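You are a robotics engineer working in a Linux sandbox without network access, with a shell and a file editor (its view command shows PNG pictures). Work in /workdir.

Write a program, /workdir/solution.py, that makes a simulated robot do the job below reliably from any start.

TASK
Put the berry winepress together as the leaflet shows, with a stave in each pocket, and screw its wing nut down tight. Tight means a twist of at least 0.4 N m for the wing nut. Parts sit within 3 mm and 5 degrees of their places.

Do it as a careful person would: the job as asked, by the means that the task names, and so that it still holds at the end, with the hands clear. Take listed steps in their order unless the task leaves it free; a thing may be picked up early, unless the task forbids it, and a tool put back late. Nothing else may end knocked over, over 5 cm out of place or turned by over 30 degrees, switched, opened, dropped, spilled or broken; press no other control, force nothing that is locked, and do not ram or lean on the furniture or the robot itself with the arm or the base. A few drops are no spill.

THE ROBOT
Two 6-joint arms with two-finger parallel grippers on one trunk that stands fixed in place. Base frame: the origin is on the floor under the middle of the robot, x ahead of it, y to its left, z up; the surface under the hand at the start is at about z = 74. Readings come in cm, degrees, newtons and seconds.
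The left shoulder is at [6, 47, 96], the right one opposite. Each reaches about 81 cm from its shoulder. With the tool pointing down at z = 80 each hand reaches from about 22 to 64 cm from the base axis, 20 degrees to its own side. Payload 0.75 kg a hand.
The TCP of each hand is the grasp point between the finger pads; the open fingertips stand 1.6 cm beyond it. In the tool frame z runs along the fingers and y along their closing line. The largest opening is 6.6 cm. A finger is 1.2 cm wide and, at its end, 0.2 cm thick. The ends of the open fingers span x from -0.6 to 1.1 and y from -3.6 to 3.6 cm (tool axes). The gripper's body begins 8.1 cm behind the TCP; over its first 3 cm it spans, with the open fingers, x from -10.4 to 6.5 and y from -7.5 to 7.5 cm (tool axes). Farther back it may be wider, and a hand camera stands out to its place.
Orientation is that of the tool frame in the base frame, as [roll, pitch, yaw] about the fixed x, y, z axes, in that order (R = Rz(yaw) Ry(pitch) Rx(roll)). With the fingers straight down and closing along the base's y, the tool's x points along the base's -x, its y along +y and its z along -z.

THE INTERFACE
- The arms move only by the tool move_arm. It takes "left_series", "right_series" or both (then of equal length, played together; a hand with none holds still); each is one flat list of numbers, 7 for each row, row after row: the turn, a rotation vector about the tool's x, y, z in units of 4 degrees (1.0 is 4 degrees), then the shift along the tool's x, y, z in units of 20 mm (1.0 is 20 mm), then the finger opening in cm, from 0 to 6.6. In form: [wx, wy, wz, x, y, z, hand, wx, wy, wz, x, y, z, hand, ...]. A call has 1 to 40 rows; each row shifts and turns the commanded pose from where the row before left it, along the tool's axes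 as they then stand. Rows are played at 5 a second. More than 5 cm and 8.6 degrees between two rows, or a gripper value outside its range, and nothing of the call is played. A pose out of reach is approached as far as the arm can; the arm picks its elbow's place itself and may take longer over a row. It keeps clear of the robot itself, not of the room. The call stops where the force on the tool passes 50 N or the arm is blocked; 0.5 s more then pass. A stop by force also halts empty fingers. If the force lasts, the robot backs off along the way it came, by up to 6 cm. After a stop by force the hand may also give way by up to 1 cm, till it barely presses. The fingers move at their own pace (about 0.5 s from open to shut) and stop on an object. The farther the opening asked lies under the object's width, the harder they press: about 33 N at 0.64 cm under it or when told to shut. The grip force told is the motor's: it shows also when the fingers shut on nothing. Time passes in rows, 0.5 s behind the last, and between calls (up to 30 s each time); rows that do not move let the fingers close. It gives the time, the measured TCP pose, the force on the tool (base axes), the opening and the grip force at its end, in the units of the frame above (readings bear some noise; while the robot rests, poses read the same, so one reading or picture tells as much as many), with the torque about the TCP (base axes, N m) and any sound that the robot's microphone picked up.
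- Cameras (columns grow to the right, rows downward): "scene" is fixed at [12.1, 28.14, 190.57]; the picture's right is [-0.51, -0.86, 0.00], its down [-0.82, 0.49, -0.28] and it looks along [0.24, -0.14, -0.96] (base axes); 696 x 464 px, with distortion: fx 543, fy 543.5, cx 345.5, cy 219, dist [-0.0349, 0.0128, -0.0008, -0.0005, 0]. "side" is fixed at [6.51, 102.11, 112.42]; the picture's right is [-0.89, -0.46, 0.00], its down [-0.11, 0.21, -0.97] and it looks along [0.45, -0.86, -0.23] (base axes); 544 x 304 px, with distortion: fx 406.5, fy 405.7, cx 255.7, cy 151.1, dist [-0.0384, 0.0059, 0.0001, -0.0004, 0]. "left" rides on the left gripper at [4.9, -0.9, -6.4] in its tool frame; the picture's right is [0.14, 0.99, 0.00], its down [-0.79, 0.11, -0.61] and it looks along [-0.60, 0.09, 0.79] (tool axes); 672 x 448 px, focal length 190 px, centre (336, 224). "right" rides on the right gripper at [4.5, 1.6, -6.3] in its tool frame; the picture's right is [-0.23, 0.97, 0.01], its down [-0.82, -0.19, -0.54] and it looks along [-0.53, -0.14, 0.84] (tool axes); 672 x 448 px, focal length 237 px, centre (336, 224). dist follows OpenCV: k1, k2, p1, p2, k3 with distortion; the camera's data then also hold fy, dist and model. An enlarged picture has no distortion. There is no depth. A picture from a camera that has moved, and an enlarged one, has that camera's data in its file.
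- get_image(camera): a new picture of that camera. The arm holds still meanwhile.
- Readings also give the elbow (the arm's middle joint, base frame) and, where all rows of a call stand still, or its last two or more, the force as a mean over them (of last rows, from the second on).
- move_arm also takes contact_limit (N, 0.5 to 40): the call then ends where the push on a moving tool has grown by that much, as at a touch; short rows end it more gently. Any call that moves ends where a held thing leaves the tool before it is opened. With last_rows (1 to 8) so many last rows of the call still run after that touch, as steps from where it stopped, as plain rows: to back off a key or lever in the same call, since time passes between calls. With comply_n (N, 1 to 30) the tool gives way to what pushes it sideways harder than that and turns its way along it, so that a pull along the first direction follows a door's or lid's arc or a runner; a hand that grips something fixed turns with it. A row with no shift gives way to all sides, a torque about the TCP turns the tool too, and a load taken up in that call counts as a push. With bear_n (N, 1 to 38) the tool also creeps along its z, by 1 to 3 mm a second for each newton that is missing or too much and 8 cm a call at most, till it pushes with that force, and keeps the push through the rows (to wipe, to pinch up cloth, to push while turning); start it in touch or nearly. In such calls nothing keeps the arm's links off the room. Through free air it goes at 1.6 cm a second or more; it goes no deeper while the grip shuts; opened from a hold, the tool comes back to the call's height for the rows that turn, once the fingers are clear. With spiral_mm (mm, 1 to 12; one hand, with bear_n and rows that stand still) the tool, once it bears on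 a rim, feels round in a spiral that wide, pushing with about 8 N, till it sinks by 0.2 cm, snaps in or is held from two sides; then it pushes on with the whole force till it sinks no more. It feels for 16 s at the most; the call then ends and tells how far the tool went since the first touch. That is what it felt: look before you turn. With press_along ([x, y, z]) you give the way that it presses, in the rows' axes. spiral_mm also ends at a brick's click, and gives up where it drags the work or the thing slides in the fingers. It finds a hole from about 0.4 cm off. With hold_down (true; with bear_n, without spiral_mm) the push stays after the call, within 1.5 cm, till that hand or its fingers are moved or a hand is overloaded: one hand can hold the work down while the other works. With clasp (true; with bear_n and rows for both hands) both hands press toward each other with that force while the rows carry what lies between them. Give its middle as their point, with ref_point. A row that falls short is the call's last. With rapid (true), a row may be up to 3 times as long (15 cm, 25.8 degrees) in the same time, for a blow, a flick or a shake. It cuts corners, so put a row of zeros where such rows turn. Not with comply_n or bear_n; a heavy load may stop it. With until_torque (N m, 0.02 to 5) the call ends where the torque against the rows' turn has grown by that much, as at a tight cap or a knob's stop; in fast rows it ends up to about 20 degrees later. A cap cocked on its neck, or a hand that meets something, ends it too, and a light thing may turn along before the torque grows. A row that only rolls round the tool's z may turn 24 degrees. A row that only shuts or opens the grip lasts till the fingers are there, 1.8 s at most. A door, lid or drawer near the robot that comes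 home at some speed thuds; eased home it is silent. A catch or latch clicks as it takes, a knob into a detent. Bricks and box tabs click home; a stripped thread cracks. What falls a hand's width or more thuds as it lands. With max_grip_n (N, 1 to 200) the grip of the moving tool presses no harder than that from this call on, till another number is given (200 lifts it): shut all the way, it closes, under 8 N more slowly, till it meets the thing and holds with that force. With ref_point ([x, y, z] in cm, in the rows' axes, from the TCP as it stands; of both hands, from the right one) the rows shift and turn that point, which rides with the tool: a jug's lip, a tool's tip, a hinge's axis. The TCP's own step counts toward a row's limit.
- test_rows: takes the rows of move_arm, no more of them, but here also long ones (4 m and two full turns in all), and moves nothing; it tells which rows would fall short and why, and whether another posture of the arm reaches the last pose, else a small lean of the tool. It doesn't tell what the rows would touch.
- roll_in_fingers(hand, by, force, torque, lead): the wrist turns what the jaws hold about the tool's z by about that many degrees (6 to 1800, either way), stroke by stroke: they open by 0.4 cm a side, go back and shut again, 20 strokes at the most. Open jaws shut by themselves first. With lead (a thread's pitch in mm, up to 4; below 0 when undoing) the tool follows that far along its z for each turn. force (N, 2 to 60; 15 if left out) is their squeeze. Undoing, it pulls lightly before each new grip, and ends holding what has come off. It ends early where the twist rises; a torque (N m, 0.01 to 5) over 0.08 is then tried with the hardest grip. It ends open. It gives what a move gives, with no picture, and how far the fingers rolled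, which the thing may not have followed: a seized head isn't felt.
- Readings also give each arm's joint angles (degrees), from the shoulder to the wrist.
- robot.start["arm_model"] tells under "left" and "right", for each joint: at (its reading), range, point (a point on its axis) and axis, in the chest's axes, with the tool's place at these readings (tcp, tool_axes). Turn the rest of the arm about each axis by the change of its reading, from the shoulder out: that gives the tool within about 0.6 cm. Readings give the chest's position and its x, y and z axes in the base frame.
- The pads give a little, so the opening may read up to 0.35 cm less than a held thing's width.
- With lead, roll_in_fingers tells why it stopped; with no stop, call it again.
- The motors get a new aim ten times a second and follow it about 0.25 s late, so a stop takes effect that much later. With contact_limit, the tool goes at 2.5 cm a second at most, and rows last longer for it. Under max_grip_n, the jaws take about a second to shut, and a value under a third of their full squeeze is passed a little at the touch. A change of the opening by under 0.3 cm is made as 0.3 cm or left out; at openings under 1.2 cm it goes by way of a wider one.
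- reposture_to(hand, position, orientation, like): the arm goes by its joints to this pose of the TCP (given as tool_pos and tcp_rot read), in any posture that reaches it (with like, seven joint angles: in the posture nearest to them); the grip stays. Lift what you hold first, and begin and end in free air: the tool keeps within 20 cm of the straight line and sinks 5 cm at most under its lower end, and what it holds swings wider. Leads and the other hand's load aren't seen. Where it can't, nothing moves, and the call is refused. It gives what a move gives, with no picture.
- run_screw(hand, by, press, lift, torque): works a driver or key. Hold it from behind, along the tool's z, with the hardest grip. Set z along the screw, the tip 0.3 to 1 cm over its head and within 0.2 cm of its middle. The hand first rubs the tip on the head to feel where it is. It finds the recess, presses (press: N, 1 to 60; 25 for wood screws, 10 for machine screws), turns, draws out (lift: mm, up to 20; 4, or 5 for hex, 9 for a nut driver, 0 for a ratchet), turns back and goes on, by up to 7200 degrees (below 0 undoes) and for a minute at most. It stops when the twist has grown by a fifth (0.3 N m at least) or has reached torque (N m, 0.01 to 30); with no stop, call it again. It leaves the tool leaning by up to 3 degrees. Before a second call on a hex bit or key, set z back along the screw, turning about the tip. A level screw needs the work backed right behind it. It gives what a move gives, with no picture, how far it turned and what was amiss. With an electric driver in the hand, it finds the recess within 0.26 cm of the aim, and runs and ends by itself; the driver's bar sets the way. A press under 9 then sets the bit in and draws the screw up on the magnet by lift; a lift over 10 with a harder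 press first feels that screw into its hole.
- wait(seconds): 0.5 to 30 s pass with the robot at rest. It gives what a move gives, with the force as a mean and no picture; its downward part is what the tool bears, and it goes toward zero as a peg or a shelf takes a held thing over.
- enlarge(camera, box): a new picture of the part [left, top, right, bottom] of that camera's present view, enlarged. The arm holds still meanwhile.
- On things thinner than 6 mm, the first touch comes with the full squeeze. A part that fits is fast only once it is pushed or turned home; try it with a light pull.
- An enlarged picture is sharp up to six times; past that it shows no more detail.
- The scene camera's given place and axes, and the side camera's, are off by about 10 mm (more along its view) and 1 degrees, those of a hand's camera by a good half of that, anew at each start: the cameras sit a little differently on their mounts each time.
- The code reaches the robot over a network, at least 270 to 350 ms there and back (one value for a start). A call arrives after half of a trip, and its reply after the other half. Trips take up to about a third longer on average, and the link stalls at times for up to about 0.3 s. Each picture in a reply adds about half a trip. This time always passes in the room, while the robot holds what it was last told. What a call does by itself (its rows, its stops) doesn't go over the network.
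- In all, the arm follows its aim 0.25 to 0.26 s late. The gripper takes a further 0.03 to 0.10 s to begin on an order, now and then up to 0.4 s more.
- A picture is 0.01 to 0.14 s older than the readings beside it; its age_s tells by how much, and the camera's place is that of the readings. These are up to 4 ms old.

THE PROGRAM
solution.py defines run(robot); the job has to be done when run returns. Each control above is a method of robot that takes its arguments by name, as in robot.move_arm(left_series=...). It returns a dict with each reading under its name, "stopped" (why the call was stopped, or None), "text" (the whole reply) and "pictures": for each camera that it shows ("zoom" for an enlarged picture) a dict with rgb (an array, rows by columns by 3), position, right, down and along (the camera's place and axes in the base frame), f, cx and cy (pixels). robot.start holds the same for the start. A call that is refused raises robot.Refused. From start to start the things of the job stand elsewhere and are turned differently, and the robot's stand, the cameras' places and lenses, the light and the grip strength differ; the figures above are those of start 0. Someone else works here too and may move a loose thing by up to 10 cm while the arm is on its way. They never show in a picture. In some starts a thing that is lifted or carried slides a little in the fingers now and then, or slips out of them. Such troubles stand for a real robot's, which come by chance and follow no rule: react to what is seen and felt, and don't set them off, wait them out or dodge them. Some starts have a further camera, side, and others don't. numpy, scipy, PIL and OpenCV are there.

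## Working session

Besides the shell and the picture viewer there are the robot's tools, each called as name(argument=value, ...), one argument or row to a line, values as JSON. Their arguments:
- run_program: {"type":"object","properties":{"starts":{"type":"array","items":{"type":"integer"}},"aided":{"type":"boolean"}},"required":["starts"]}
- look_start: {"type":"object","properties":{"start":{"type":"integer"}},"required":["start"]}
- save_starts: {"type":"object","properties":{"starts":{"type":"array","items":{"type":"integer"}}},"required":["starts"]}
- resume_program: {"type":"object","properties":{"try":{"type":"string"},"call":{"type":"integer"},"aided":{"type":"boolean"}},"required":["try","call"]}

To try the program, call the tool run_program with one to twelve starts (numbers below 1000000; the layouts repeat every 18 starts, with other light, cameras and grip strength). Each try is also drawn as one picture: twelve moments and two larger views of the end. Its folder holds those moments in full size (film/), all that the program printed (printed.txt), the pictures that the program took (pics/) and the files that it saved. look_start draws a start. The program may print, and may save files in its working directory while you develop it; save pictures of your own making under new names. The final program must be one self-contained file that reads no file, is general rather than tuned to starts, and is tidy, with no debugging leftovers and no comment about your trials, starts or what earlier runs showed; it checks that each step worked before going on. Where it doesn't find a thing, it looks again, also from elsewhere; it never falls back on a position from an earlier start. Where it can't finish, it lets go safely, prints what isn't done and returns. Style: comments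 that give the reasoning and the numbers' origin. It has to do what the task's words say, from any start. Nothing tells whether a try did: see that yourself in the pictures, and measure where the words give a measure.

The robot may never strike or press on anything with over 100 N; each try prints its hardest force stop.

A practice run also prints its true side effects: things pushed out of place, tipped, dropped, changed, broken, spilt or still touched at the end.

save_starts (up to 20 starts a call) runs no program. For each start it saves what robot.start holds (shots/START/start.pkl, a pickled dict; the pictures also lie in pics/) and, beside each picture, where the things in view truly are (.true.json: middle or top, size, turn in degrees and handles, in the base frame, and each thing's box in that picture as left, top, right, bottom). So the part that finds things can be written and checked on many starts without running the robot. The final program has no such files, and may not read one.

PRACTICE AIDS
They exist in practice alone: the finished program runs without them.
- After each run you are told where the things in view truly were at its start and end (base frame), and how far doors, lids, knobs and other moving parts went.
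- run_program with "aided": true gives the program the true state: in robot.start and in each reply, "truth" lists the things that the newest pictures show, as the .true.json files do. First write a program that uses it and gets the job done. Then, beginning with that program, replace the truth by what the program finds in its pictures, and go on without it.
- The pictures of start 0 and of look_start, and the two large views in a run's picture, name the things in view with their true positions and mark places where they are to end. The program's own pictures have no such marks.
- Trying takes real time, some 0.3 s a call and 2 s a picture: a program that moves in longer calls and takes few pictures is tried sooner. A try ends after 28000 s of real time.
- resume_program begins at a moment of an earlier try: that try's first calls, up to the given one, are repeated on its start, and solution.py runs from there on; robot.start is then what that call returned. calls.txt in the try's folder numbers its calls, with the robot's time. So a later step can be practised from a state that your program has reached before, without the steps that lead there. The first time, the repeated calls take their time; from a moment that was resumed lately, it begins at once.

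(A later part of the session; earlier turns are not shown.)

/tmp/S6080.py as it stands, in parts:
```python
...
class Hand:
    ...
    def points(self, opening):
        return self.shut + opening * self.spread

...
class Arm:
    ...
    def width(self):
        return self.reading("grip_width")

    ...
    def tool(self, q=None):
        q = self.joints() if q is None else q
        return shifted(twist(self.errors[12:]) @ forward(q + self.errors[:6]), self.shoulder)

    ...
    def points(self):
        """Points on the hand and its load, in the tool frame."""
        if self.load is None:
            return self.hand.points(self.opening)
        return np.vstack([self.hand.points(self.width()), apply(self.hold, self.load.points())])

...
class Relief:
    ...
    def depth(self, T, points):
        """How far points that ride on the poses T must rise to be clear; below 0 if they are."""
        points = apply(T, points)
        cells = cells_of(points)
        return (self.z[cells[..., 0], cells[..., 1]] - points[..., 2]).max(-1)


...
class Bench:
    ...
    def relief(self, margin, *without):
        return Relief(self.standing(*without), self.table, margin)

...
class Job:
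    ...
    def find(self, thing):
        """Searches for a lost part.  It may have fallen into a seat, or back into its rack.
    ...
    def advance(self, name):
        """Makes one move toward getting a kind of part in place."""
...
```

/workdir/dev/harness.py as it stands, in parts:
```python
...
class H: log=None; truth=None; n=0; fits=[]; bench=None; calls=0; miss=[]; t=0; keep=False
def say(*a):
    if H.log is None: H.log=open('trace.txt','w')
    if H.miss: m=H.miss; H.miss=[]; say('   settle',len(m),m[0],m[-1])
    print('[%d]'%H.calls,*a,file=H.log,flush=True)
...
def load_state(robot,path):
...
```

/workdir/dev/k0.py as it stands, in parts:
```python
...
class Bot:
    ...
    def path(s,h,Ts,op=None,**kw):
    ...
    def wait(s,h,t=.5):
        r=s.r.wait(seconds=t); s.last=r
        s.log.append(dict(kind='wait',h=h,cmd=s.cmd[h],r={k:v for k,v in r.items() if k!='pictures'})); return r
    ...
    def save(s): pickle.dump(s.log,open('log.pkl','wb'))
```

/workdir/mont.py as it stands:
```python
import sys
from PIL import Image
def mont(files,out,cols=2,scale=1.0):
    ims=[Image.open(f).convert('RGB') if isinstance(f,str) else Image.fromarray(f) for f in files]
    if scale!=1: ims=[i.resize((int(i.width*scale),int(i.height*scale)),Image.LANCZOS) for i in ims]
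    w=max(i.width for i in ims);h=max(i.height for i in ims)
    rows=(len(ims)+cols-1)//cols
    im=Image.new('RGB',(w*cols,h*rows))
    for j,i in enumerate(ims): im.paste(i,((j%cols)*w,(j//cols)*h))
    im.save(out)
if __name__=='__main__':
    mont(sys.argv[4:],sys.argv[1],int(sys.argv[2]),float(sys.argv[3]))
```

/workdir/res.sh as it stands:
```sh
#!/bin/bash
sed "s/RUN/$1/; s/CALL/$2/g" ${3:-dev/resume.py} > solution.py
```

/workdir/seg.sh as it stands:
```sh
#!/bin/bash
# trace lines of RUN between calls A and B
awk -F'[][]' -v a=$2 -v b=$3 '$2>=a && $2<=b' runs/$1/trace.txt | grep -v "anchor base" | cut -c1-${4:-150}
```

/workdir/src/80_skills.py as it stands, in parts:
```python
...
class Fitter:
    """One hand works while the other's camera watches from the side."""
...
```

View /tmp/m1.png

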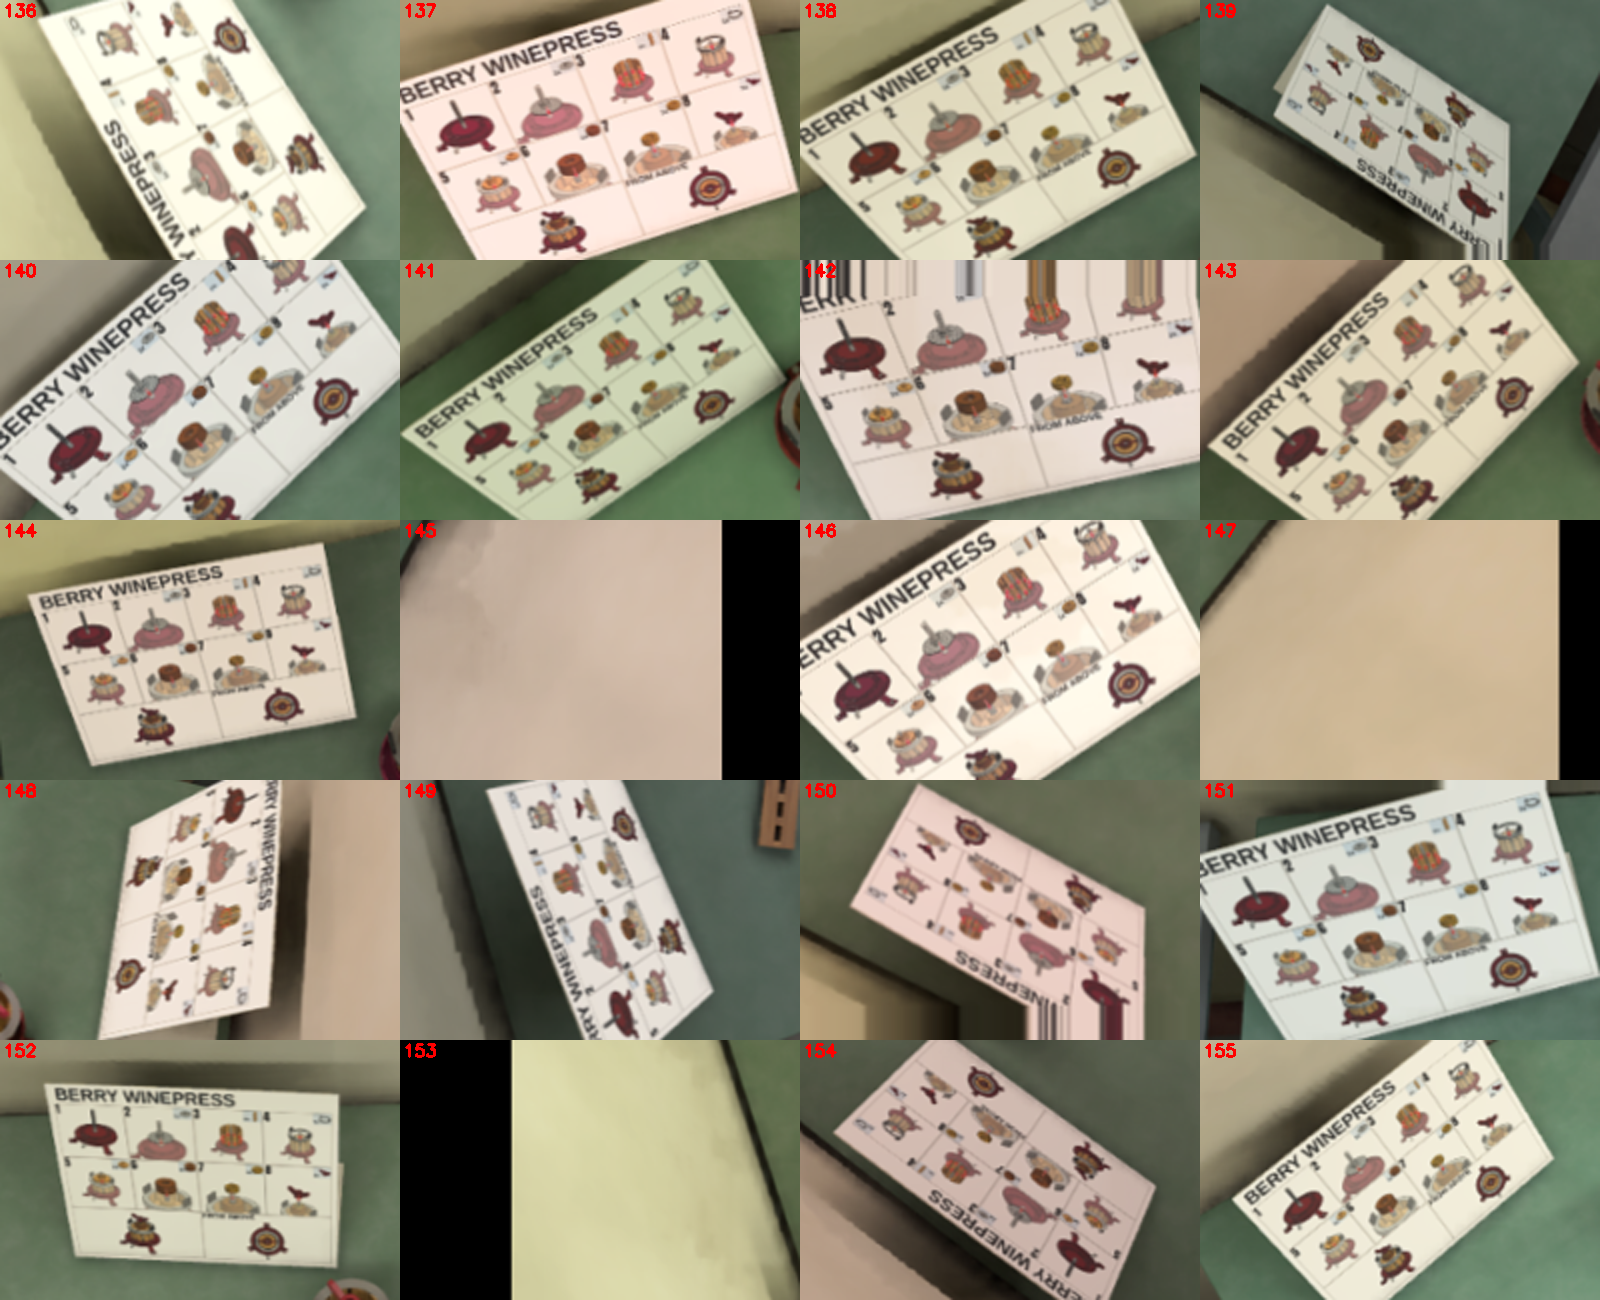

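```bash
cd /workdir; grep -n -B1 -A1 "gains nothing" src/80_skills.py; cat dev/resume.py; ls runs/061_start138/states | grep 557; ./res.sh 061_start138 557; cat solution.py | head -20
```

```text
59-            fit = max(fits, key=lambda fit: fit.score)
60:            # The first guess is by far the likeliest, and a later one gains nothing by hiding its edges.
61-            if best is None or fit.score * min(fit.count / max(best.count, 1), 1) > max(best.score, SEEN):
import sys; sys.path.insert(0,'/workdir/dev')
from harness import *
@guarded
def run(robot):
    load_state(robot,'/workdir/runs/RUN/states/CALL.pkl'); J=Job(H.bench); J.work(); J.withdraw(); judge(J)
557.pkl
import sys; sys.path.insert(0,'/workdir/dev')
from harness import *
@guarded
def run(robot):
    load_state(robot,'/workdir/runs/061_start138/states/557.pkl'); J=Job(H.bench); J.work(); J.withdraw(); judge(J)
```

resume_program(
  try="061_start138",
  call=557,
  aided=true,
)

```text
start 138: the program ran to its end; ended at 2929 s after 919 calls; force stops 0; side effects: none; picture: runs/063_start138/film.png
truly, at the start (base frame, cm): stave middle [34.4, 25.7, 77.8], turned 92.0 degrees; stave middle [34.6, 21.9, 77.8], turned 91.0 degrees; stave middle [34.7, 18.0, 77.8], turned -84.0 degrees; stave middle [34.9, 14.2, 77.8], turned -88.0 degrees; stave middle [35.0, 10.4, 77.8], turned 92.0 degrees; stave middle [30.3, -10.6, 77.8], turned 86.0 degrees; stave middle [30.0, -14.4, 77.8], turned 86.0 degrees; stave middle [29.7, -18.3, 77.8], turned -98.0 degrees; stave middle [29.4, -22.1, 77.8], turned 86.0 degrees; stave middle [29.1, -25.9, 77.8], turned 86.0 degrees; drain disc middle [39.1, 38.4, 74.0], turned -12.0 degrees; pressing plate middle [55.9, 18.0, 74.9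], turned -141.0 degrees; spacer block middle [38.1, -48.7, 74.4], turned -147.0 degrees; thrust collar middle [37.0, -35.2, 73.7], turned -102.0 degrees; hoop middle [53.9, -17.2, 74.9], turned 132.0 degrees; wing nut middle [69.5, -26.0, 74.8], turned 112.0 degrees
truly, at the end (base frame, cm): stave middle [53.0, 2.1, 80.3], turned -42.0 degrees; stave middle [50.3, 3.4, 80.3], turned -7.0 degrees; stave middle [45.2, -2.3, 80.2], turned 102.0 degrees; stave middle [46.5, -5.0, 80.3], turned -42.0 degrees; stave middle [47.4, 2.8, 80.2], turned 29.0 degrees; stave middle [54.5, -0.4, 80.3], turned 102.0 degrees; stave middle [45.4, 0.6, 80.3], turned -115.0 degrees; stave middle [52.3, -5.5, 80.2], turned 30.0 degrees; stave middle [49.4, -6.1, 80.2], turned 174.0 degrees; stave middle [54.2, -3.3, 80.2], turned -114.0 degrees; drain disc middle [49.8, -1.3, 79.4], turned -168.0 degrees; pressing plate middle [49.9, -1.3, 82.0], turned -177.0 degrees; spacer block middle [49.9, -1.3, 84.9], turned 87.0 degrees; thrust collar middle [49.9, -1.3, 86.8], turned -179.0 degrees; hoop middle [49.6, -1.6, 84.6], turned 79.0 degrees; wing nut middle [46.0, -3.5, 86.2], turned -170.0 degrees
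A step did not work: the wing nut slipped out of the fingers.
A step did not work: a wing nut is not to be found.
A step did not work: a wing nut is not to be found.
A step did not work: a wing nut is not to be found.
A step did not work: a wing nut is not to be found.
A step did not work: a wing nut is not to be found.
A step did not work: a wing nut is not to be found.
A step did not work: a wing nut is not to be found.
```

```bash
cd /workdir; ./seg.sh 063_start138 557 660 150 | cut -c1-140 | head -50; ls runs/063_start138/states | tr '\n' ' '; ls runs/063_start138/pics | grep png | head -24 | tr '\n' ' '
```

```text
[558] state saved at t 0
[558] PLAN thrust collar 0 1.9 right (0, 33, 0, 3.1, 0) 
[562]   fit 2 take thrust collar 0.54 121 [ 37.15 -35.27  73.16] yaw 135.0 lean 0.0 sd [0.06 0.04 0.06]
[562]   moved by [ 0.02  0.14 -0.06 -0.    0.    0.  ]
[567]    settle 3 [ 0.08 -0.08  0.01] [-0.02 -0.01 -0.05]
[567]   gripped 2.96 3.07 [ 0.06  0.01 -0.03]
[572]   fit 3 look thrust collar 0.67 156 [50.29 -1.39 90.94] yaw 53.8 lean 0.3 sd [0.05 0.04 0.03]
[572]   slid [ 0.05 -0.01  0.02  0.07  0.57 -0.04] 0.67 [0.05 0.04 0.03]
[572]   over place: lift 4.3 fall 0.00
[576]    settle 2 [ 0.05 -0.09 -0.05] [-0.02 -0.04  0.02]
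[576]   fit 4 look thrust collar 0.62 164 [50.14 -1.39 89.5 ] yaw 53.9 lean 0.2 sd [0.05 0.04 0.03]
[576]   slid [-0.01  0.03  0.    0.04  0.01 -0.02] 0.62 [0.05 0.04 0.03]
[577]   down 1.61 [-0.09  0.04  1.67] [0.4, 0.1, 4.9]
[578]   down 0.01 [-0.01 -0.    0.24] [2.4, 2.9, 4.9]
[579]   down -0.23 [0.05 0.06 0.02] [2.7, 3.4, 6.8]
[581]   fit 5 look thrust collar 0.35 138 [50.25 -1.33 86.29] yaw 53.6 lean 1.2 sd [0.08 0.04 0.04]
[581]   slid [-0.03 -0.02  0.01  0.11  1.51 -0.07] 0.35 [0.08 0.04 0.04]
[586]   fit 6 look thrust collar 0.51 176 [50.2  -1.4  86.27] yaw 53.9 lean 0.2 sd [0.04 0.04 0.04]
[586]   sits [-0.01 -0.03  0.01 -0.22 -0.04 -0.  ]
[586] state saved at t 1301.0
[586] PLAN wing nut 0 inf left (0, 0, 0, 2.9, 0) 
[589]    settle 1 [ 0.1  -0.1   0.22] [ 0.1  -0.1   0.22]
[589]   push 325 lag 0.2 force 27
[590]   push 2 lag 1.0 force 29
[592] state saved at t 1324.3
[597]   fit 7 examine wing nut 0.11 187 [51.75 -2.56 88.74] yaw -6.5 lean 0.0 sd [1.03 0.09 2.72]
[597]   fit 8 perched wing nut 0.11 199 [51.03 -3.58 89.96] yaw -5.7 lean 16.2 sd [0.19 0.17 0.94]
[598]   fit 9 examine wing nut 0.07 181 [50.82 -2.43 88.44] yaw 29.3 lean 0.0 sd [0.86 0.82 3.15]
[598]   fit 10 perched wing nut 0.13 175 [51.51 -2.85 90.32] yaw 28.2 lean 17.4 sd [0.54 0.12 0.84]
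[599]   fit 11 examine wing nut 0.11 184 [50.95 -0.03 88.25] yaw 138.4 lean 0.0 sd [0.8  0.56 2.64]
[599]   fit 12 perched wing nut 0.15 192 [50.27  1.25 89.41] yaw 138.1 lean 14.8 sd [0.3  0.07 0.87]
[600]   fit 13 examine wing nut 0.92 183 [ 70.72 -25.2   73.14] yaw -0.2 lean 0.0 sd [0.41 0.22 0.81]
[600] PLAN wing nut 0 3.8 right (0, 41, 0, 2.9, 0) 
[606]   fit 15 take wing nut 0.70 145 [ 70.64 -25.29  73.19] yaw 0.0 lean 0.0 sd [0.08 0.04 0.06]
[606]   moved by [-0.05 -0.11 -0.03 -0.    0.    0.  ]
[612]    settle 4 [0.13 0.07 0.32] [ 0.04 -0.07  0.13]
[612]   gripped 2.81 2.87 [ 0.19 -0.07  0.15]
[615] TROUBLE the wing nut slipped out of the fingers
[618] state saved at t 1405.3
[623]   fit 16 examine wing nut 0.09 183 [50.7  -2.45 88.63] yaw 13.7 lean 0.0 sd [0.88 0.47 2.64]
[623]   fit 17 perched wing nut 0.13 179 [48.93 -3.97 89.58] yaw 17.4 lean 19.8 sd [0.41 0.14 0.85]
[624]   fit 18 examine wing nut 0.09 172 [50.14 -2.09 87.09] yaw 21.3 lean 0.0 sd [0.45 0.29 1.44]
[624]   fit 19 perched wing nut 0.14 174 [47.08 -2.28 87.76] yaw 23.4 lean 19.1 sd [0.51 0.4  0.76]
[625]   fit 20 examine wing nut 0.05 174 [50.5   0.25 88.14] yaw 89.8 lean 0.0 sd [0.15 0.61 1.66]
[625]   fit 21 perched wing nut 0.08 182 [50.32  1.45 89.56] yaw 89.3 lean 22.1 sd [0.31 0.37 0.79]
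[626]   fit 22 examine wing nut 0.08 190 [74.82 -4.13 73.59] yaw -6.4 lean 0.0 sd [1.61 0.12 3.12]
[626]   fit 23 perched wing nut 0.16 190 [74.36 -4.26 74.92] yaw -4.8 lean 6.2 sd [0.56 0.21 0.9 ]
[627]   fit 24 examine wing nut 0.12 152 [82.08 -2.7  72.85] yaw 35.4 lean 0.0 sd [1.28 1.17 2.92]
[627]   fit 25 perched wing nut 0.16 83 [81.16 -1.38 74.21] yaw 35.7 lean 17.7 sd [0.72 0.6  0.73]
[628]   fit 26 examine wing nut 0.11 181 [87.8  -5.03 73.99] yaw -2.0 lean 0.0 sd [1.96 0.22 3.04]
1108.pkl 1230.pkl 1352.pkl 558.pkl 586.pkl 592.pkl 618.pkl 742.pkl 864.pkl 986.pkl 1003_zoom.png 1004_zoom.png 1005_zoom.png 1006_zoom.png 1007_zoom.png 1008_zoom.png 1009_zoom.png 1010_zoom.png 1011_zoom.png 1012_zoom.png 1013_zoom.png 1014_zoom.png 1015_zoom.png 1016_zoom.png 1017_zoom.png 1018_zoom.png 1019_zoom.png 1020_zoom.png 1021_zoom.png 1022_zoom.png 1023_zoom.png 1024_zoom.png 1028_zoom.png 1029_zoom.png 
```

```bash
cd /workdir && cat src/65_bench.py src/85_nut.py
```

```text
# --------------------------------------------------------------------------
# The bench: what stands where, and how the arms get about.
# --------------------------------------------------------------------------

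FOLDED = np.array([0, -55, 125, 0, 95, 0]) * DEG     # an arm drawn up over its shoulder, out of the pictures
BERTH = 1.6         # the room that a travelling hand keeps; it strays 1 cm from its way at most

# A thing shows 60 to 90 % of its edges against the table, and half of them against
# other things; a wrong fit finds less than a quarter.
SURE, FOUND, SEEN = 0.65, 0.45, 0.3
NEAR = (24, 16, 12, 8, 5, 3, 2, 2)      # how far to look for edges in close-ups, in pixels


def surroundings(body, T, margin):
    """The corners of a box round a body, for a camera to frame."""
    return apply(T, box(*zip(body.points.min(0) - margin, body.points.max(0) + margin)))


def perched(view, body, fit, others):
    """A clearly better fit for a body that has fallen onto something and lies higher or aslant; else None.
    With its edge on a rack or on another part, it lies some 1.3 cm higher and leans by 10 to 30 degrees."""
    if fit.score > SURE or body.radius > TRAY_RADIUS:       # racks and the base do not fall
        return None
    centre, eye, fits = apply(fit.T, body.centre), view.T[:3, 3], []
    if all(norm(apply(T, other.points) - centre).min() > body.radius + 2 for other, T in others):
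        return None     # there is nothing to lie on
    slack = about(pose(p=body.centre), [1, 1, 1, 0.3, 0.3, 0.2])
    leans = [(1.3, rot_of(18 * DEG * axis)) for axis in rot_z(np.arange(0, 360, 45) * DEG)[:, 0]]
    for rise, R in [*product((-1.3, 0, 1.3), [np.eye(3)]), *leans]:
        T = pose(R, centre + rise * (eye - centre) / (eye - centre)[2]) @ shifted(fit.T, -centre)
        fits.append(refine([view], body, sweep(view, body, T, 2, others, 9)[1], slack, others, NEAR))
    best = max(fits, key=lambda fit: fit.score)
    trace("fit", "perched", [view], body, best, others)
    # So much freedom betters any fit by up to 0.2, and makes a body that is mostly hidden fit nearly anything.
    best.score -= 0.2
    return best if best.score > max(fit.score, FOUND - 0.1) and best.count > 2 * FEW else None


class Bench:
    """The table with all that is known to stand on it, the cameras and the arms."""

    def __init__(self, robot):
        self.link = Link(robot)
        self.scene = FixedCamera(self.link, "scene")
        self.arms = [Arm(self.link, name) for name in SHOULDERS]
        self.scale, self.kit, self.table = 1.0, kit_bodies(1.0), 74.0       # until they are measured
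        self.things, self.base, self.chart = [], None, None
        trace("bench", self)

    def add(self, name, T):
        self.things.append(Thing(name, self.kit[name], T))
        return self.things[-1]

    def named(self, name):
        return [thing for thing in self.things if thing.name == name]

    def other(self, arm):
        return self.arms[arm is self.arms[0]]

    def standing(self, *without):
        """The things whose place is known and that no hand holds."""
        absent = [*without] + [arm.load for arm in self.arms]
        return [thing for thing in self.things if thing.T is not None and thing not in absent]

    def relief(self, margin, *without):
        return Relief(self.standing(*without), self.table, margin)

    def scenery(self, view, *without):
        """All that may hide a thing from a view, or lie behind it."""
        bodies = [(thing.body, thing.T) for thing in self.standing(*without)]
        for arm in self.arms:
            own = norm(arm.camera()[:3, 3] - view.T[:3, 3]) < 3
            bodies += arm.hand.bodies(arm.tool(), arm.width())[int(own):]
            if arm.load not in (None, *without):
                bodies.append((arm.load.body, arm.tool() @ arm.hold))
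        return bodies

    def travel(self, arm, q, margin=BERTH):
        """Goes to a posture by the joints, over the lowest arch that keeps the margin from everything."""
        if norm(q - arm.goal) < 0.1 * DEG:
            return
        relief, points, ways = self.relief(margin), arm.points(), []
        for lift, tuck in ((0, 0), (5, 0), (10, 0), (15, 10), (20, 0), (30, 25), (35, 10), (50, 40), (70, 60)):
            ends = [np.clip(end + np.array([0, -lift, tuck, 0, 0, 0]) * DEG, LOWEST, HIGHEST) for end in (arm.goal, q)]
            corners = [arm.goal, *ends, q]
            # 2.5 degrees of the big joints move the hand by 3 cm a row.
            way = np.vstack([np.linspace(a, b, int(norm((b - a) / DEG / [2.5, 2.5, 4, 8, 8, 8])) + 2)[1:]
                             for a, b in zip(corners, corners[1:])])
            depths = np.maximum(relief.depth(arm.tool(way), points) + margin, 0)
            ways.append((depths.sum(), way))
            if not depths.any():
                break
        trace("travel", arm, min(w[0] for w in ways), len(ways), len(way))
        if not arm.anchored:
            arm.anchor()
        arm.trim[:] = 0
        arm.follow(min(ways, key=lambda way: way[0])[1])

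    def fold(self):
        for arm in self.arms:
            self.travel(arm, FOLDED)

    def spots(self, thing):
        """Free places on the table for a thing, spread over the room between the robot and
        the press.  They have 1.5 cm of room all round, and 3.5 cm where that is to be had."""
        places = self.chart.places
        free = cv2.medianBlur(self.chart.top.astype(np.uint8), 5)
        free[self.relief(CELL).depth(pose(p=places), [0.1 * UP]) > 0] = 0
        room = cv2.distanceTransform(free, cv2.DIST_L2, 5) * Chart.STEP - norm(thing.body.points[:, :2]).max()
        grid, cramped = places[room > 1.5], 4 * np.maximum(3.5 - room[room > 1.5], 0)
        wishes = box((32, 46), (-40, -20, -8, 0, 8, 20, 40), [self.table])
        spots = grid[np.unique((norm(grid - wishes[:, None]) + cramped).argmin(1))]
        if thing.name in ROUND_PARTS:
            return [Place(pose(p=spot), 24) for spot in spots]
        return [Place(pose(rot_z(yaw * DEG), spot), 2) for spot in spots for yaw in range(0, 180, 30)]

    # ---- finding things ----------------------------------------------------

    def lookouts(self):
        """The cameras to search with: the scene camera, then each hand's from two places high over the table."""
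        self.fold()
        yield self.scene
        for arm, place in product(self.arms, ([28, 14, 112], [30, 42, 112])):
            self.travel(self.other(arm), FOLDED)
            place = place * np.sign(arm.shoulder)
            heading = bearing(place - arm.shoulder) / 2
            self.travel(arm, arm.posture(pose(rot_z(heading) @ rot_y(165 * DEG), place)))
            arm.fingers(WIDE)
            yield arm

    def examine(self, camera, body, T, turns):
        """Fits a body that lies on the table near T to a close-up."""
        view = camera.view(surroundings(body, T, 2.5))
        others = self.scenery(view)
        middle = pose(p=apply(T, body.centre))
        starts = [sweep(view, body, middle @ pose(rot_z(a)) @ inv(middle) @ T, 1.8, others, 9) for a in turns]
        starts = [max(starts[k:k + 3], key=lambda start: start[0])[1] for k in range(0, len(starts), 3)]
        fits = [refine([view], body, S, about(inv(S) @ middle, [4, 4, 4, 0.01, 0.01, 0.2]), others) for S in starts]
        fit = max(fits, key=lambda fit: fit.score)
        trace("fit", "examine", [view], body, fit, others)
        higher = perched(view, body, fit, others)
        if higher:
            return higher
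        # One view tells the distance poorly, so the body goes along the line of sight to the table.
        eye, sight = view.T[:3, 3], apply(fit.T, body.centre) - view.T[:3, 3]
        place = eye + sight * (middle[2, 3] - eye[2]) / sight[2]
        fit.T = pose(rot_z(yaw_of(fit.T @ inv(T))), place) @ pose(T[:3, :3]) @ pose(p=-body.centre)
        return fit

    def search(self, name, body=None, nests=()):
        """The pose of a thing that is none of the known ones, in one of the nests or on the table; else None."""
        body, best = body or self.kit[name], Fit(None)
        # The chart leaves a thing's turn open by so many degrees.
        widest = {"rack": 30, "wing nut": 30, "base": 54}.get(name, 90)
        for camera in self.lookouts():
            view = camera.view()
            chart = Chart(view, self.table, self.scenery(view))
            for T in chain(nests, *(chart.candidates(body, poses, 6) for poses in rests(name, body))):
                turns = [0] if name in ROUND_PARTS and lean_of(T) < DEG else np.arange(-widest, widest + 1, 6) * DEG
                best = max(best, self.examine(camera, body, T, turns), key=lambda fit: fit.score)
                if best.score > SURE:
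                    break
            if best.score > FOUND:
                break
        return best.T if best.score > SEEN else None

    def survey(self):
        """Finds everything.  A loose part that is not found now is searched again at its turn."""
        self.fold()
        self.things = []
        leaflet = self.add("leaflet", Chart(self.scene.view(), self.table).leaflet())
        self.base = self.add("base", self.search("base"))
        if self.base.T is None:
            raise Trouble("the base of the press is not to be seen")
        self.calibrate()
        self.add("spout", self.base.T)
        view = self.scene.view()
        leaflet.T = Chart(view, self.table).leaflet()
        slots = slot_poses(self.scale)
        for _ in range(2):
            rack = self.add("rack", self.search("rack", loaded_rack_body(self.scale, slots)))
            for slot in slots:
                self.add("stave", None if rack.T is None else rack.T @ slot)
        for name in LOOSE_PARTS:
            self.add(name, self.search(name))
        self.chart = Chart(view, self.table, [(thing.body, thing.T) for thing in self.standing()])

    # ---- calibration -------------------------------------------------------

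    def viewpoints(self, arm, count):
        """Postures, as unlike as can be, from which the hand's camera sees the base past the fingers."""
        spread = np.random.default_rng(0).uniform(-1, 1, (6, 30000))
        target = apply(self.base.T, DECK * UP)
        heading = bearing(target - arm.shoulder)
        R = rot_z(heading + 70 * DEG * spread[0]) @ rot_y((152 + 28 * spread[1]) * DEG) @ rot_z(np.pi * spread[2])
        # Every part is lower than the spindle; 5 cm above it leaves room for what the readings may err.
        T = pose(R, target + (spread[3:].T * [13, 16, 4] + [-9, 0, 22]) @ rot_z(heading).T)
        sight = (inv(T @ arm.mount) @ np.r_[target, 1])[:, :3]
        x, y = sight[:, :2].T / np.maximum(sight[:, 2], 1e-3)
        T = T[(leeway(arm.posture(T)) > 10 * DEG) & (np.abs(x) < 0.6) & (np.abs(y + 0.42) < 0.27)][:500]
        points = arm.hand.points(WIDE)[::3]
        clear = (self.relief(7).depth(T, points) < -4) & (apply(T, points)[..., 2].min(1) > self.table + 19)
        postures = arm.posture(T[clear])
        unlike = norm((postures[:, None] - postures) / postures.std(0))
        chosen = [0]
        while len(chosen) < count:
            chosen.append(unlike[chosen].min(0).argmax())
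        return sorted(postures[chosen], key=lambda q: q[5])

    def sight_base(self, arm):
        """The joint angles, and the base's pose in the frame of the hand's camera."""
        body = self.base.body
        view = arm.view(surroundings(body, self.base.T, 2))
        others = self.scenery(view, self.base)
        sight = self.base.T[:3, 3] - view.T[:3, 3]
        starts = [sweep(view, body, shifted(self.base.T, share * sight), 5.5, others, 17) for share in (-0.1, 0, 0.1)]
        T = max(starts, key=lambda start: start[0])[1]
        fit = refine([view], body, T, [1.5, 1.5, 1.5, 0.08, 0.08, 0.1], others, (20, 16, 12, 8, 8, 5, 5, 3, 2, 2))
        trace("fit", "calib", [view], body, fit, others)
        return (arm, view.q, inv(view.T) @ fit.T) if fit.score > FOUND else None

    def calibrate(self):
        """The readings err by several degrees.  Views of the bolted base from many
        postures give the errors of both arms, the base's pose and the kit's size."""
        sightings = []
        for arm in self.arms:
            for q in self.viewpoints(arm, 12):
                self.travel(arm, q, 4)
                sightings.append(self.sight_base(arm))
            self.fold()
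        sightings = [sighting for sighting in sightings if sighting]
        if any(sum(sighting[0] is arm for sighting in sightings) < 7 for arm in self.arms):
            raise Trouble("the hands' cameras do not make out the base")
        # What the errors may be: the offsets grow toward the light wrist, the mount is off by 0.6 cm and degrees.
        usual = np.tile(np.r_[0.01, 0.02, 0.02, 0.04, 0.04, 0.05, np.repeat([0.6, 0.01, 0.2, 0.005], 3)], 2)

        def misfit(x):
            self.arms[0].errors, self.arms[1].errors = x[5:].reshape(2, -1)
            deck = pose(rot_z(x[3]), x[:3] + DECK * UP)
            seen = [arm.camera(q) @ pose(T[:3, :3], x[4] * T[:3, 3]) @ pose(p=DECK * UP) for arm, q, T in sightings]
            gaps = untwist(inv(deck) @ seen) / np.repeat([0.02, 0.06 * DEG], 3)      # the scatter of a good view
            return np.r_[(gaps / (1 + (norm(gaps)[:, None] / 6) ** 2) ** 0.25).ravel(), x[5:] / usual]

        x = least_squares(misfit, np.r_[self.base.T[:3, 3], yaw_of(self.base.T), 1, np.zeros(36)], x_scale="jac").x
        left_over = np.median(np.abs(misfit(x)[:-36]))
        trace("calibrated", x, left_over, len(sightings))
        if left_over > 3:
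            raise Trouble("the views of the base do not agree")
        self.scale, self.table, self.base.T = x[4], x[2], pose(rot_z(x[3]), x[:3])
        self.kit = kit_bodies(self.scale)
        for thing in self.things:
            thing.body = self.kit[thing.name]
        self.scene.T = self.correction(self.scene, 5) @ self.scene.T

    def correction(self, camera, span):
        """The motion, of span cm at most, that makes a camera see the base where it was surveyed."""
        body, T = self.base.body, self.base.T
        view = camera.view(surroundings(body, T, span))
        others = self.scenery(view, self.base)
        slack = about(inv(T) @ view.T, np.repeat([span / 4, span / 250], 3))
        fit = refine([view], body, sweep(view, body, T, span, others)[1], slack, others, prior=T)
        trace("fit", "anchor", [view], body, fit, others)
        return T @ inv(fit.T) if fit.score > SEEN else np.eye(4)
# --------------------------------------------------------------------------
# The wing nut.  So far out, a leaning hand cannot go round with it, so it is
# started in the fingers, run down with a fingertip on its wings, and gripped
# again for the last twist.
# --------------------------------------------------------------------------

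PITCH = 0.175       # cm a turn
TIGHT = 1.1         # N m as read: the 0.4 asked for, up to 0.3 of friction in the reading, and a reserve


class Nut:
    """The wing nut on its way down the spindle."""

    def __init__(self, fitter, seat):
        self.fitter, self.bench, self.seat = fitter, fitter.bench, seat
        self.thing, self.rim_grasps = self.bench.named("wing nut")[0], rim_grasps(self.bench.scale)

    def height(self):
        return self.thing.T[2, 3] - self.seat.T[2, 3]

    def on_spindle(self):
        return self.thing.T is not None and norm((self.thing.T - self.seat.T)[:2, 3]) < 0.4

    def stand_up(self, arm):
        """Stands up a fallen nut that is held by the faces of its hub.  A hand cannot lie flat on
        the table, so it rests the nut on the rim of its foot, 35 degrees from upright, and draws
        back.  The nut balances at 45 degrees, and so sinks onto its foot."""
        self.fitter.inspect_hold(arm)
        ahead = unit(arm.hold[2, :3] * [1, 1, 0])
        aslant = pose(rot_of(35 * DEG * np.cross(UP, ahead)), 1.5 * self.bench.scale * np.sin(35 * DEG) * UP)
        T = self.fitter.bring(arm, self.fitter.spot_for(arm, aslant))[0]
        self.fitter.lower(arm, T, 0, -0.1)
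        arm.fingers(arm.grasp.release)
        arm.load = self.thing.T = None
        arm.line(arm.tool(arm.goal) @ pose(p=-3.5 * UP), 0.25)
        self.fitter.rise(arm)

    def start(self, arm):
        """Sets the held nut on the spindle, whose cone takes 0.37 cm of it, and turns
        it on under a light push, as far as the arm goes with ease."""
        fitter, turns = self.fitter, np.arange(45, -61, -3) * DEG
        poses = shifted(fitter.bring(arm, self.seat)[0], (self.seat.entry - 0.37) * UP) @ pose(rot_z(turns))
        costs = sum(strain(arm.posture(shifted(poses, z * UP) @ inv(arm.hold))) for z in (0, 2))
        easy = (costs < min(costs[turns == 0]) + 4) | (turns == 0)
        stretches = np.cumsum(~easy)
        poses = poses[easy & (stretches == stretches[turns == 0])]
        arm.line(shifted(poses[0], 2 * UP) @ inv(arm.hold))
        fitter.lower(arm, shifted(poses[0], -UP), 1.55, 0.8)
        postures = arm.posture(poses @ inv(arm.hold))
        arm.follow(postures, 4)
        arm.follow(postures[-1:])
        trace("  nut turned", (arm.tool() @ arm.hold - poses[0])[:3, 3], len(poses) * 3)
        fitter.let_go(arm, poses[-1])

    def look(self, arm, yaw):
        """Measures the nut's pose, given about where its wings point."""
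        thing = self.thing
        guesses = pose(rot_z(yaw + np.array([0, -25, 25, -50, 50, -75, 75]) * DEG), thing.T[:3, 3])
        thing.T = None      # lost, unless it is seen
        thing.T = self.fitter.look(arm, thing, guesses, [0.1, 0.1, 0.2, 0.01, 0.01, 0.2]).T
        trace("  nut height %.3f yaw %.1f" % (self.height(), yaw_of(thing.T) / DEG))

    def plan_stroke(self, arm, centre):
        """The sense (1 is clockwise), the angles about the centre and the tool's poses of a stroke
        that leaves the wings in line with the arm.  On the table it may go either way round."""
        away, s, relief = bearing(centre - arm.shoulder), self.bench.scale, self.bench.relief(0.4, self.thing)
        tip, options = np.array([3.4 * s, 0, (-1 if self.thing.has_fallen() else -0.2) * s]), []
        for sense, tilt in product((1,) if self.on_spindle() else (1, -1), (30, 36, 42, 48)):
            # The fingers push from 16 degrees behind the wing's middle, and come down 30 degrees behind it.
            first = (sense * (bearing(self.thing.T[:3, 0]) - away) - 25 * DEG) % np.pi + 55 * DEG
            angles = away + sense * np.append(np.arange(first, 17 * DEG, -8 * DEG), 15 * DEG)
            way = pose(rot_z(away) @ rot_y(np.pi - tilt * DEG), centre + rot_z(angles) @ tip) @ pose(p=-TIP * UP)
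            cost = strain(arm.posture(shifted(way, 3 * UP))).max() + tilt / 12 + first
            if np.isfinite(cost) and (self.on_spindle() or relief.depth(way, arm.hand.points(0)).max() < 0):
                options.append((cost, sense, angles, way))
        if not options:
            raise Trouble("the wing nut is out of reach")
        return min(options, key=lambda option: option[0])[1:]

    def stroke(self, step):
        """With shut fingers, pushes a wing on the half circle that leads away from
        the arm.  Gives whether the nut went along all the way."""
        bench, centre = self.bench, apply(self.thing.T, 2.4 * self.bench.scale * UP)
        arm = min(bench.arms, key=lambda arm: norm(centre - arm.shoulder))
        sense, angles, way = self.plan_stroke(arm, centre)
        self.fitter.watch(bench.other(arm), self.thing.T)
        arm.opening = 0
        bench.travel(arm, arm.posture(shifted(way[0], 3.5 * UP)), 1.0)
        arm.line(way[0], 0.6)
        arm.settle(way[0], TIP * UP, 0.2)
        for k in range(1, len(way), step):
            arm.follow(arm.posture(way[k:k + step]))
            reached = bearing(apply(arm.tool(), TIP * UP) - centre)
            lag, force = sense * wrap(reached - angles[k:k + step][-1]), norm(arm.reading("force"))
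            trace("  push", round(reached / DEG) % 360, "lag %.1f force %.0f" % (lag / DEG, force))
            # A free nut holds the fingers back by 7 degrees at most, and friction reads as up to 28 N.
            free = lag < 14 * DEG and force < 36
            if not free:
                break
        back = way[np.abs(wrap(angles - reached - sense * 8 * DEG)).argmin()]
        arm.line(back)
        arm.line(shifted(back, 3.5 * UP))
        if self.on_spindle():
            self.look(arm, reached - 16 * DEG)
        else:
            self.thing.T = None     # on the table it slides as it turns
        return free

    def twist(self):
        """Grips the hub and turns it clockwise.  Where the pads slip, the fingers come
        to bear on the wings 40 degrees on.  Gives whether the nut got tight."""
        bench, s, options = self.bench, self.bench.scale, []
        turns = np.arange(24, -121, -4) * DEG
        poses = pose(rot_z(yaw_of(self.thing.T)), self.seat.T[:3, 3] + max(self.height(), 0) * UP)
        for arm, tilt, half in product(bench.arms, (24, 33, 41, 48), (0, np.pi)):
            grasp = Grasp(s * UP, half, tilt * DEG, 0, 3 * s, WIDE, 0)
            way = poses @ pose(rot_z(turns)) @ grasp.T
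            costs = strain(arm.posture(way)) + strain(arm.posture(shifted(way, 4.5 * UP)))
            for k in np.flatnonzero(np.isfinite(costs) & (turns > -56 * DEG)):
                end = k + np.logical_and.accumulate(np.isfinite(costs[k:])).sum()
                short = max(turns[end - 1] / DEG + 76, 0) + 3 * max(7 - (end - k), 0)
                options.append((costs[k] + grasp.cost + abs(turns[k] / DEG + 16) / 8 + short / 2, arm, way[k:end]))
        if not options:
            raise Trouble("neither hand can grip the wing nut")
        _, arm, way = min(options, key=lambda option: option[0])
        trace("  twist", arm.name, round(_, 1), len(way))
        self.fitter.watch(bench.other(arm), self.thing.T)
        arm.fingers(WIDE)
        bench.travel(arm, arm.posture(shifted(way[0], 4.5 * UP)))
        arm.line(way[0], 0.5)
        arm.settle(way[0], PAD, 0.15)
        arm.fingers(0)
        for T in way[1:]:
            arm.line(T, 0.3)
            torque = arm.reading("ft_torque")[2]
            trace("  torque", torque, arm.reading("force"), arm.width())
            if torque > TIGHT:
                break
        arm.fingers(WIDE)
        self.fitter.rise(arm)
        self.look(arm, yaw_of(self.thing.T) - 15 * DEG)
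        return torque > TIGHT

    def screw(self):
        """Runs the nut down and tightens it."""
        for _ in range(int(2 * max(self.height(), 0) / PITCH) + 8):
            # Small steps over the last turn and a half let the fingers meet the seat gently.
            if not self.stroke(1 if self.height() < 1.5 * PITCH else 8) and self.twist():
                if self.height() > 0.3:
                    raise Trouble("the wing nut binds above its seat")
                return
        raise Trouble("the wing nut does not get tight")
```

```bash
cd /workdir && for d in runs/05[5-9]* runs/06*; do [ -f $d/trace.txt ] && awk -F'[][]' -v d=$(basename $d) '/PLAN|PRESS/{p=substr($3,7,32)} /gripped/{g=$2; w=$3} /TROUBLE.*(left the tool|slipped out)/{print d, p, "|", w, "| call +" $2-g, substr($3,10,30)}' $d/trace.txt; done; sed -n 610,619p runs/063_start138/calls.txt | tr '\n' ';'; python mont.py /tmp/m1.png 2 0.8 runs/063_start138/fits/018.jpg $(ls runs/063_start138/film/11_*)
```

```text
056_start108 hoop 0 2.5 left (0, 24, 0, 0.5,  |    gripped 0.56 0.49  | call +2 stopped in row 2 (left hand): 
058_start123 spacer block 0 1.4 right (0, 24, |    gripped 5.34 5.45  | call +2 stopped in row 6 (right hand):
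058_start129 thrust collar 0 2.4 left (0, 33, |    gripped 3.02 3.13  | call +2 stopped in row 1 (left hand): 
061_start137 drain disc 0 5.5 right (0, 48, 0 |    gripped 2.34 2.5  | call +1 stopped in row 7 (right hand):
061_start138 thrust collar 0 1.9 right (0, 41 |    gripped 2.92 3.07  | call +1 stopped in row 7 (right hand):
061_start142 hoop 0 2.3 right (180, 41, 0, 0. |    gripped 0.51 0.46  | call +2 stopped in row 2 (right hand):
061_start143 pressing plate 0 5.7 right (0, 4 |    gripped 3.44 3.53  | call +1 stopped in row 8 (right hand):
063_start138 wing nut 0 3.8 right (0, 41, 0,  |    gripped 2.81 2.87  | call +3 the wing nut slipped out of th
610 1382.8 s move_arm;611 1384.8 s move_arm;612 1386.4 s move_arm;613 1388.8 s move_arm;614 1390.1 s move_arm;615 1398.9 s move_arm;616 1400.4 s move_arm;617 1403.2 s move_arm;618 1405.3 s move_arm;619 1412.0 s move_arm;
```

View /tmp/m1.png

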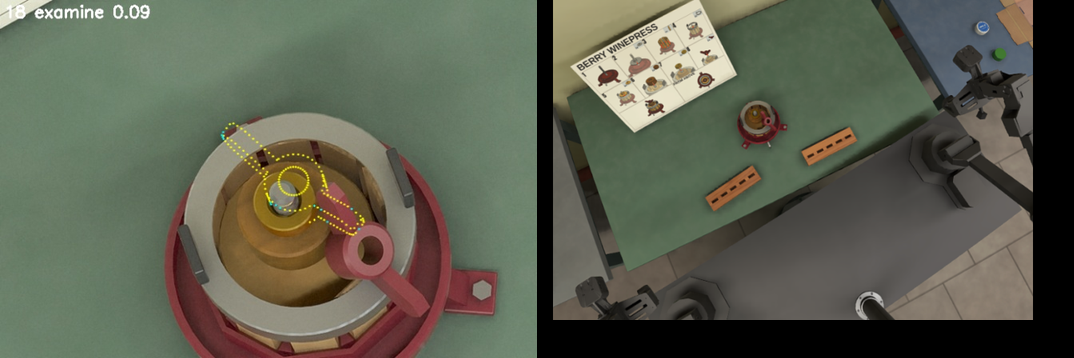

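```bash
cd /workdir && cat > solution.py <<'E'
from PIL import Image
def run(robot):
    r=robot.enlarge(camera="right",box=[186,80,486,280])
    Image.fromarray(r["pictures"]["zoom"]["rgb"]).save("/tmp/hold_a.png")
    r=robot.get_image(camera="scene")
    Image.fromarray(r["pictures"]["scene"]["rgb"]).save("/tmp/hold_b.png")
    for t in (3,3,3,3):
        r=robot.wait(seconds=t); print(r["right_grip_width"], r["stopped"], end="; ")
    r=robot.enlarge(camera="right",box=[186,80,486,280])
    Image.fromarray(r["pictures"]["zoom"]["rgb"]).save("/tmp/hold_c.png")
E
```

```text
(no output)
```

resume_program(
  try="063_start138",
  call=614,
  aided=true,
)

```text
start 138: the program ran to its end; ended at 1407 s after 7 calls; force stops 0; side effects: hb press wing nut is still touched; picture: runs/064_start138/film.png
truly, at the start (base frame, cm): stave middle [34.4, 25.7, 77.8], turned 92.0 degrees; stave middle [34.6, 21.9, 77.8], turned 91.0 degrees; stave middle [34.7, 18.0, 77.8], turned -84.0 degrees; stave middle [34.9, 14.2, 77.8], turned -88.0 degrees; stave middle [35.0, 10.4, 77.8], turned 92.0 degrees; stave middle [30.3, -10.6, 77.8], turned 86.0 degrees; stave middle [30.0, -14.4, 77.8], turned 86.0 degrees; stave middle [29.7, -18.3, 77.8], turned -98.0 degrees; stave middle [29.4, -22.1, 77.8], turned 86.0 degrees; stave middle [29.1, -25.9, 77.8], turned 86.0 degrees; drain disc middle [39.1, 38.4, 74.0], turned -12.0 degrees; pressing plate middle [55.9, 18.0, 74.9], turned -141.0 degrees; spacer block middle [38.1, -48.7, 74.4], turned -147.0 degrees; thrust collar middle [37.0, -35.2, 73.7], turned -102.0 degrees; hoop middle [53.9, -17.2, 74.9], turned 132.0 degrees; wing nut middle [69.5, -26.0, 74.8], turned 112.0 degrees
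truly, at the end (base frame, cm): stave middle [53.1, 2.2, 80.2], turned -42.0 degrees; stave middle [50.3, 3.3, 80.3], turned -6.0 degrees; stave middle [45.3, -2.3, 80.3], turned 102.0 degrees; stave middle [46.7, -4.7, 80.3], turned -42.0 degrees; stave middle [47.5, 2.8, 80.3], turned 30.0 degrees; stave middle [54.6, -0.4, 80.2], turned 102.0 degrees; stave middle [45.5, 0.6, 80.3], turned -114.0 degrees; stave middle [52.2, -5.5, 80.2], turned 30.0 degrees; stave middle [49.4, -6.1, 80.3], turned 174.0 degrees; stave middle [54.2, -3.3, 80.2], turned -114.0 degrees; pressing plate middle [49.9, -1.3, 82.0], turned -178.0 degrees; spacer block middle [49.8, -1.3, 84.9], turned 87.0 degrees; thrust collar middle [49.9, -1.3, 86.8], turned 177.0 degrees; hoop middle [49.9, -1.2, 84.7], turned 83.0 degrees; wing nut middle [70.1, -25.3, 76.3], turned 179.0 degrees; stave stand middle [34.7, 18.3, 74.3], turned -87.0 degrees
2.81 None; 2.81 None; 2.81 None; 2.81 None;
```

```bash
cd /workdir && cp dev/final_062.py solution.py; ls runs/064_start138/pics; python mont.py /tmp/m1.png 3 0.6 $(ls runs/064_start138/pics/*zoom.png) $(ls runs/064_start138/pics/*scene.png | tail -1); cat src/60_world.py | sed -n 1,90p
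```

```text
674_zoom.json
674_zoom.png
675_scene.json
675_scene.png
680_zoom.json
680_zoom.png
# --------------------------------------------------------------------------
# Obstacles.  The hands work from above, so a map of heights is enough.
# --------------------------------------------------------------------------

CELL = 0.1          # cm
MAP_CORNER, MAP_CELLS = np.array([0.0, -80.0]), np.array([1100, 1600])


def cells_of(points):
    return np.clip(((points[..., :2] - MAP_CORNER) / CELL).astype(int), 0, MAP_CELLS - 1)


class Thing:
    """A body at the pose where it was last seen."""

    def __init__(self, name, body, T):
        self.name, self.body, self.T = name, body, T
        self.mapped_at, self.patch = None, None

    def has_fallen(self):
        return self.name in FALLEN and lean_of(self.T) > 45 * DEG

    def points(self):
        """Points on it, and its origin, so that a ring counts as closed."""
        return np.vstack([self.body.points, np.zeros(3)])

    def heights(self):
        """The window of the map that it covers, and its heights there."""
        if self.mapped_at is not self.T:
            cells = cells_of(apply(self.T, self.body.points))
            window = tuple(slice(a, b + 1) for a, b in zip(cells.min(0), cells.max(0)))
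            places = (np.moveaxis(np.mgrid[window], 0, -1) + 0.5) * CELL + MAP_CORNER
            eye = self.T[:3, 3] + 3000 * UP
            rays = np.pad(places.reshape(-1, 2) - eye[:2], ((0, 0), (0, 1)), constant_values=-3000)
            heights = eye[2] - 3000 * cast([(self.body, self.T)], eye, rays)[0]
            self.mapped_at, self.patch = self.T, (window, heights.reshape(places.shape[:2]))
        return self.patch


class Relief:
    """The heights of the table, the things on it and the robot's stand, widened by a margin."""

    def __init__(self, things, table, margin):
        self.z = np.full(MAP_CELLS, table, np.float32)
        self.z[:round(18.5 / CELL)] = 87        # the stand's front edge and top, measured in pictures
        for thing in things:
            window, heights = thing.heights()
            self.z[window] = np.maximum(self.z[window], heights)
        self.z = cv2.dilate(self.z, np.ones([2 * round(margin / CELL) + 1] * 2))

    def depth(self, T, points):
        """How far points that ride on the poses T must rise to be clear; below 0 if they are."""
        points = apply(T, points)
        cells = cells_of(points)
        return (self.z[cells[..., 0], cells[..., 1]] - points[..., 2]).max(-1)
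```

View /tmp/m1.png

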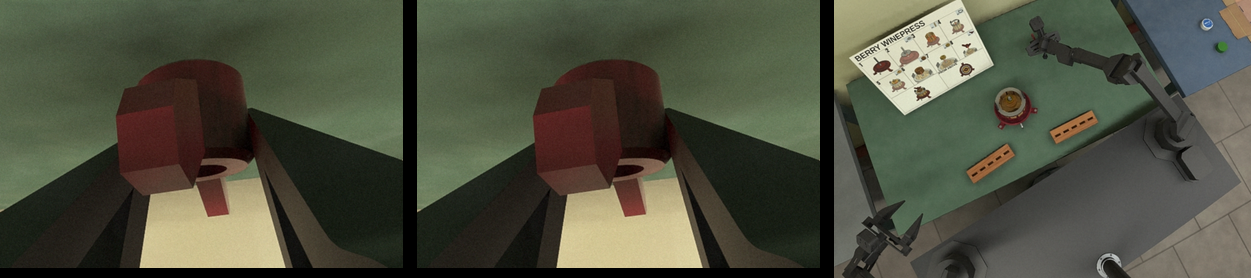

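```bash
cd /workdir && cat > dev/carrytest.py <<'E'
import sys; sys.path.insert(0,'/workdir/dev')
from harness import *
class Done(Exception): pass
def run(robot):
    load_state(robot,'/workdir/runs/063_start138/states/592.pkl'); b=H.bench; J=Job(b)
    f0=Arm.follow
    def follow(arm,postures,push=0.):
        if arm.load is not None and len(postures)>12:
            Ts=arm.tool(np.array(postures)); r0=b.relief(0.1); r1=b.relief(BERTH); P=arm.points()
            for k,(q,T) in enumerate(zip(postures,Ts)): say(k,(T@arm.hold)[:3,3],'%.1f %.1f'%(r0.depth(T,P),r1.depth(T,P)),(q/DEG).round())
        f0(arm,postures,push)
        if arm.load is not None: say('at',(arm.tool()@arm.hold)[:3,3],(arm.tool(arm.goal)@arm.hold)[:3,3],arm.width())
    Arm.follow=follow
    def lower(*a): raise Done
    Fitter.lower=lower
    try:
        J.find(J.nut.thing); J.advance('wing nut')
    except (Done,Trouble) as e: print(repr(e))
E
cp dev/carrytest.py solution.py
```

```text
(no output)
```

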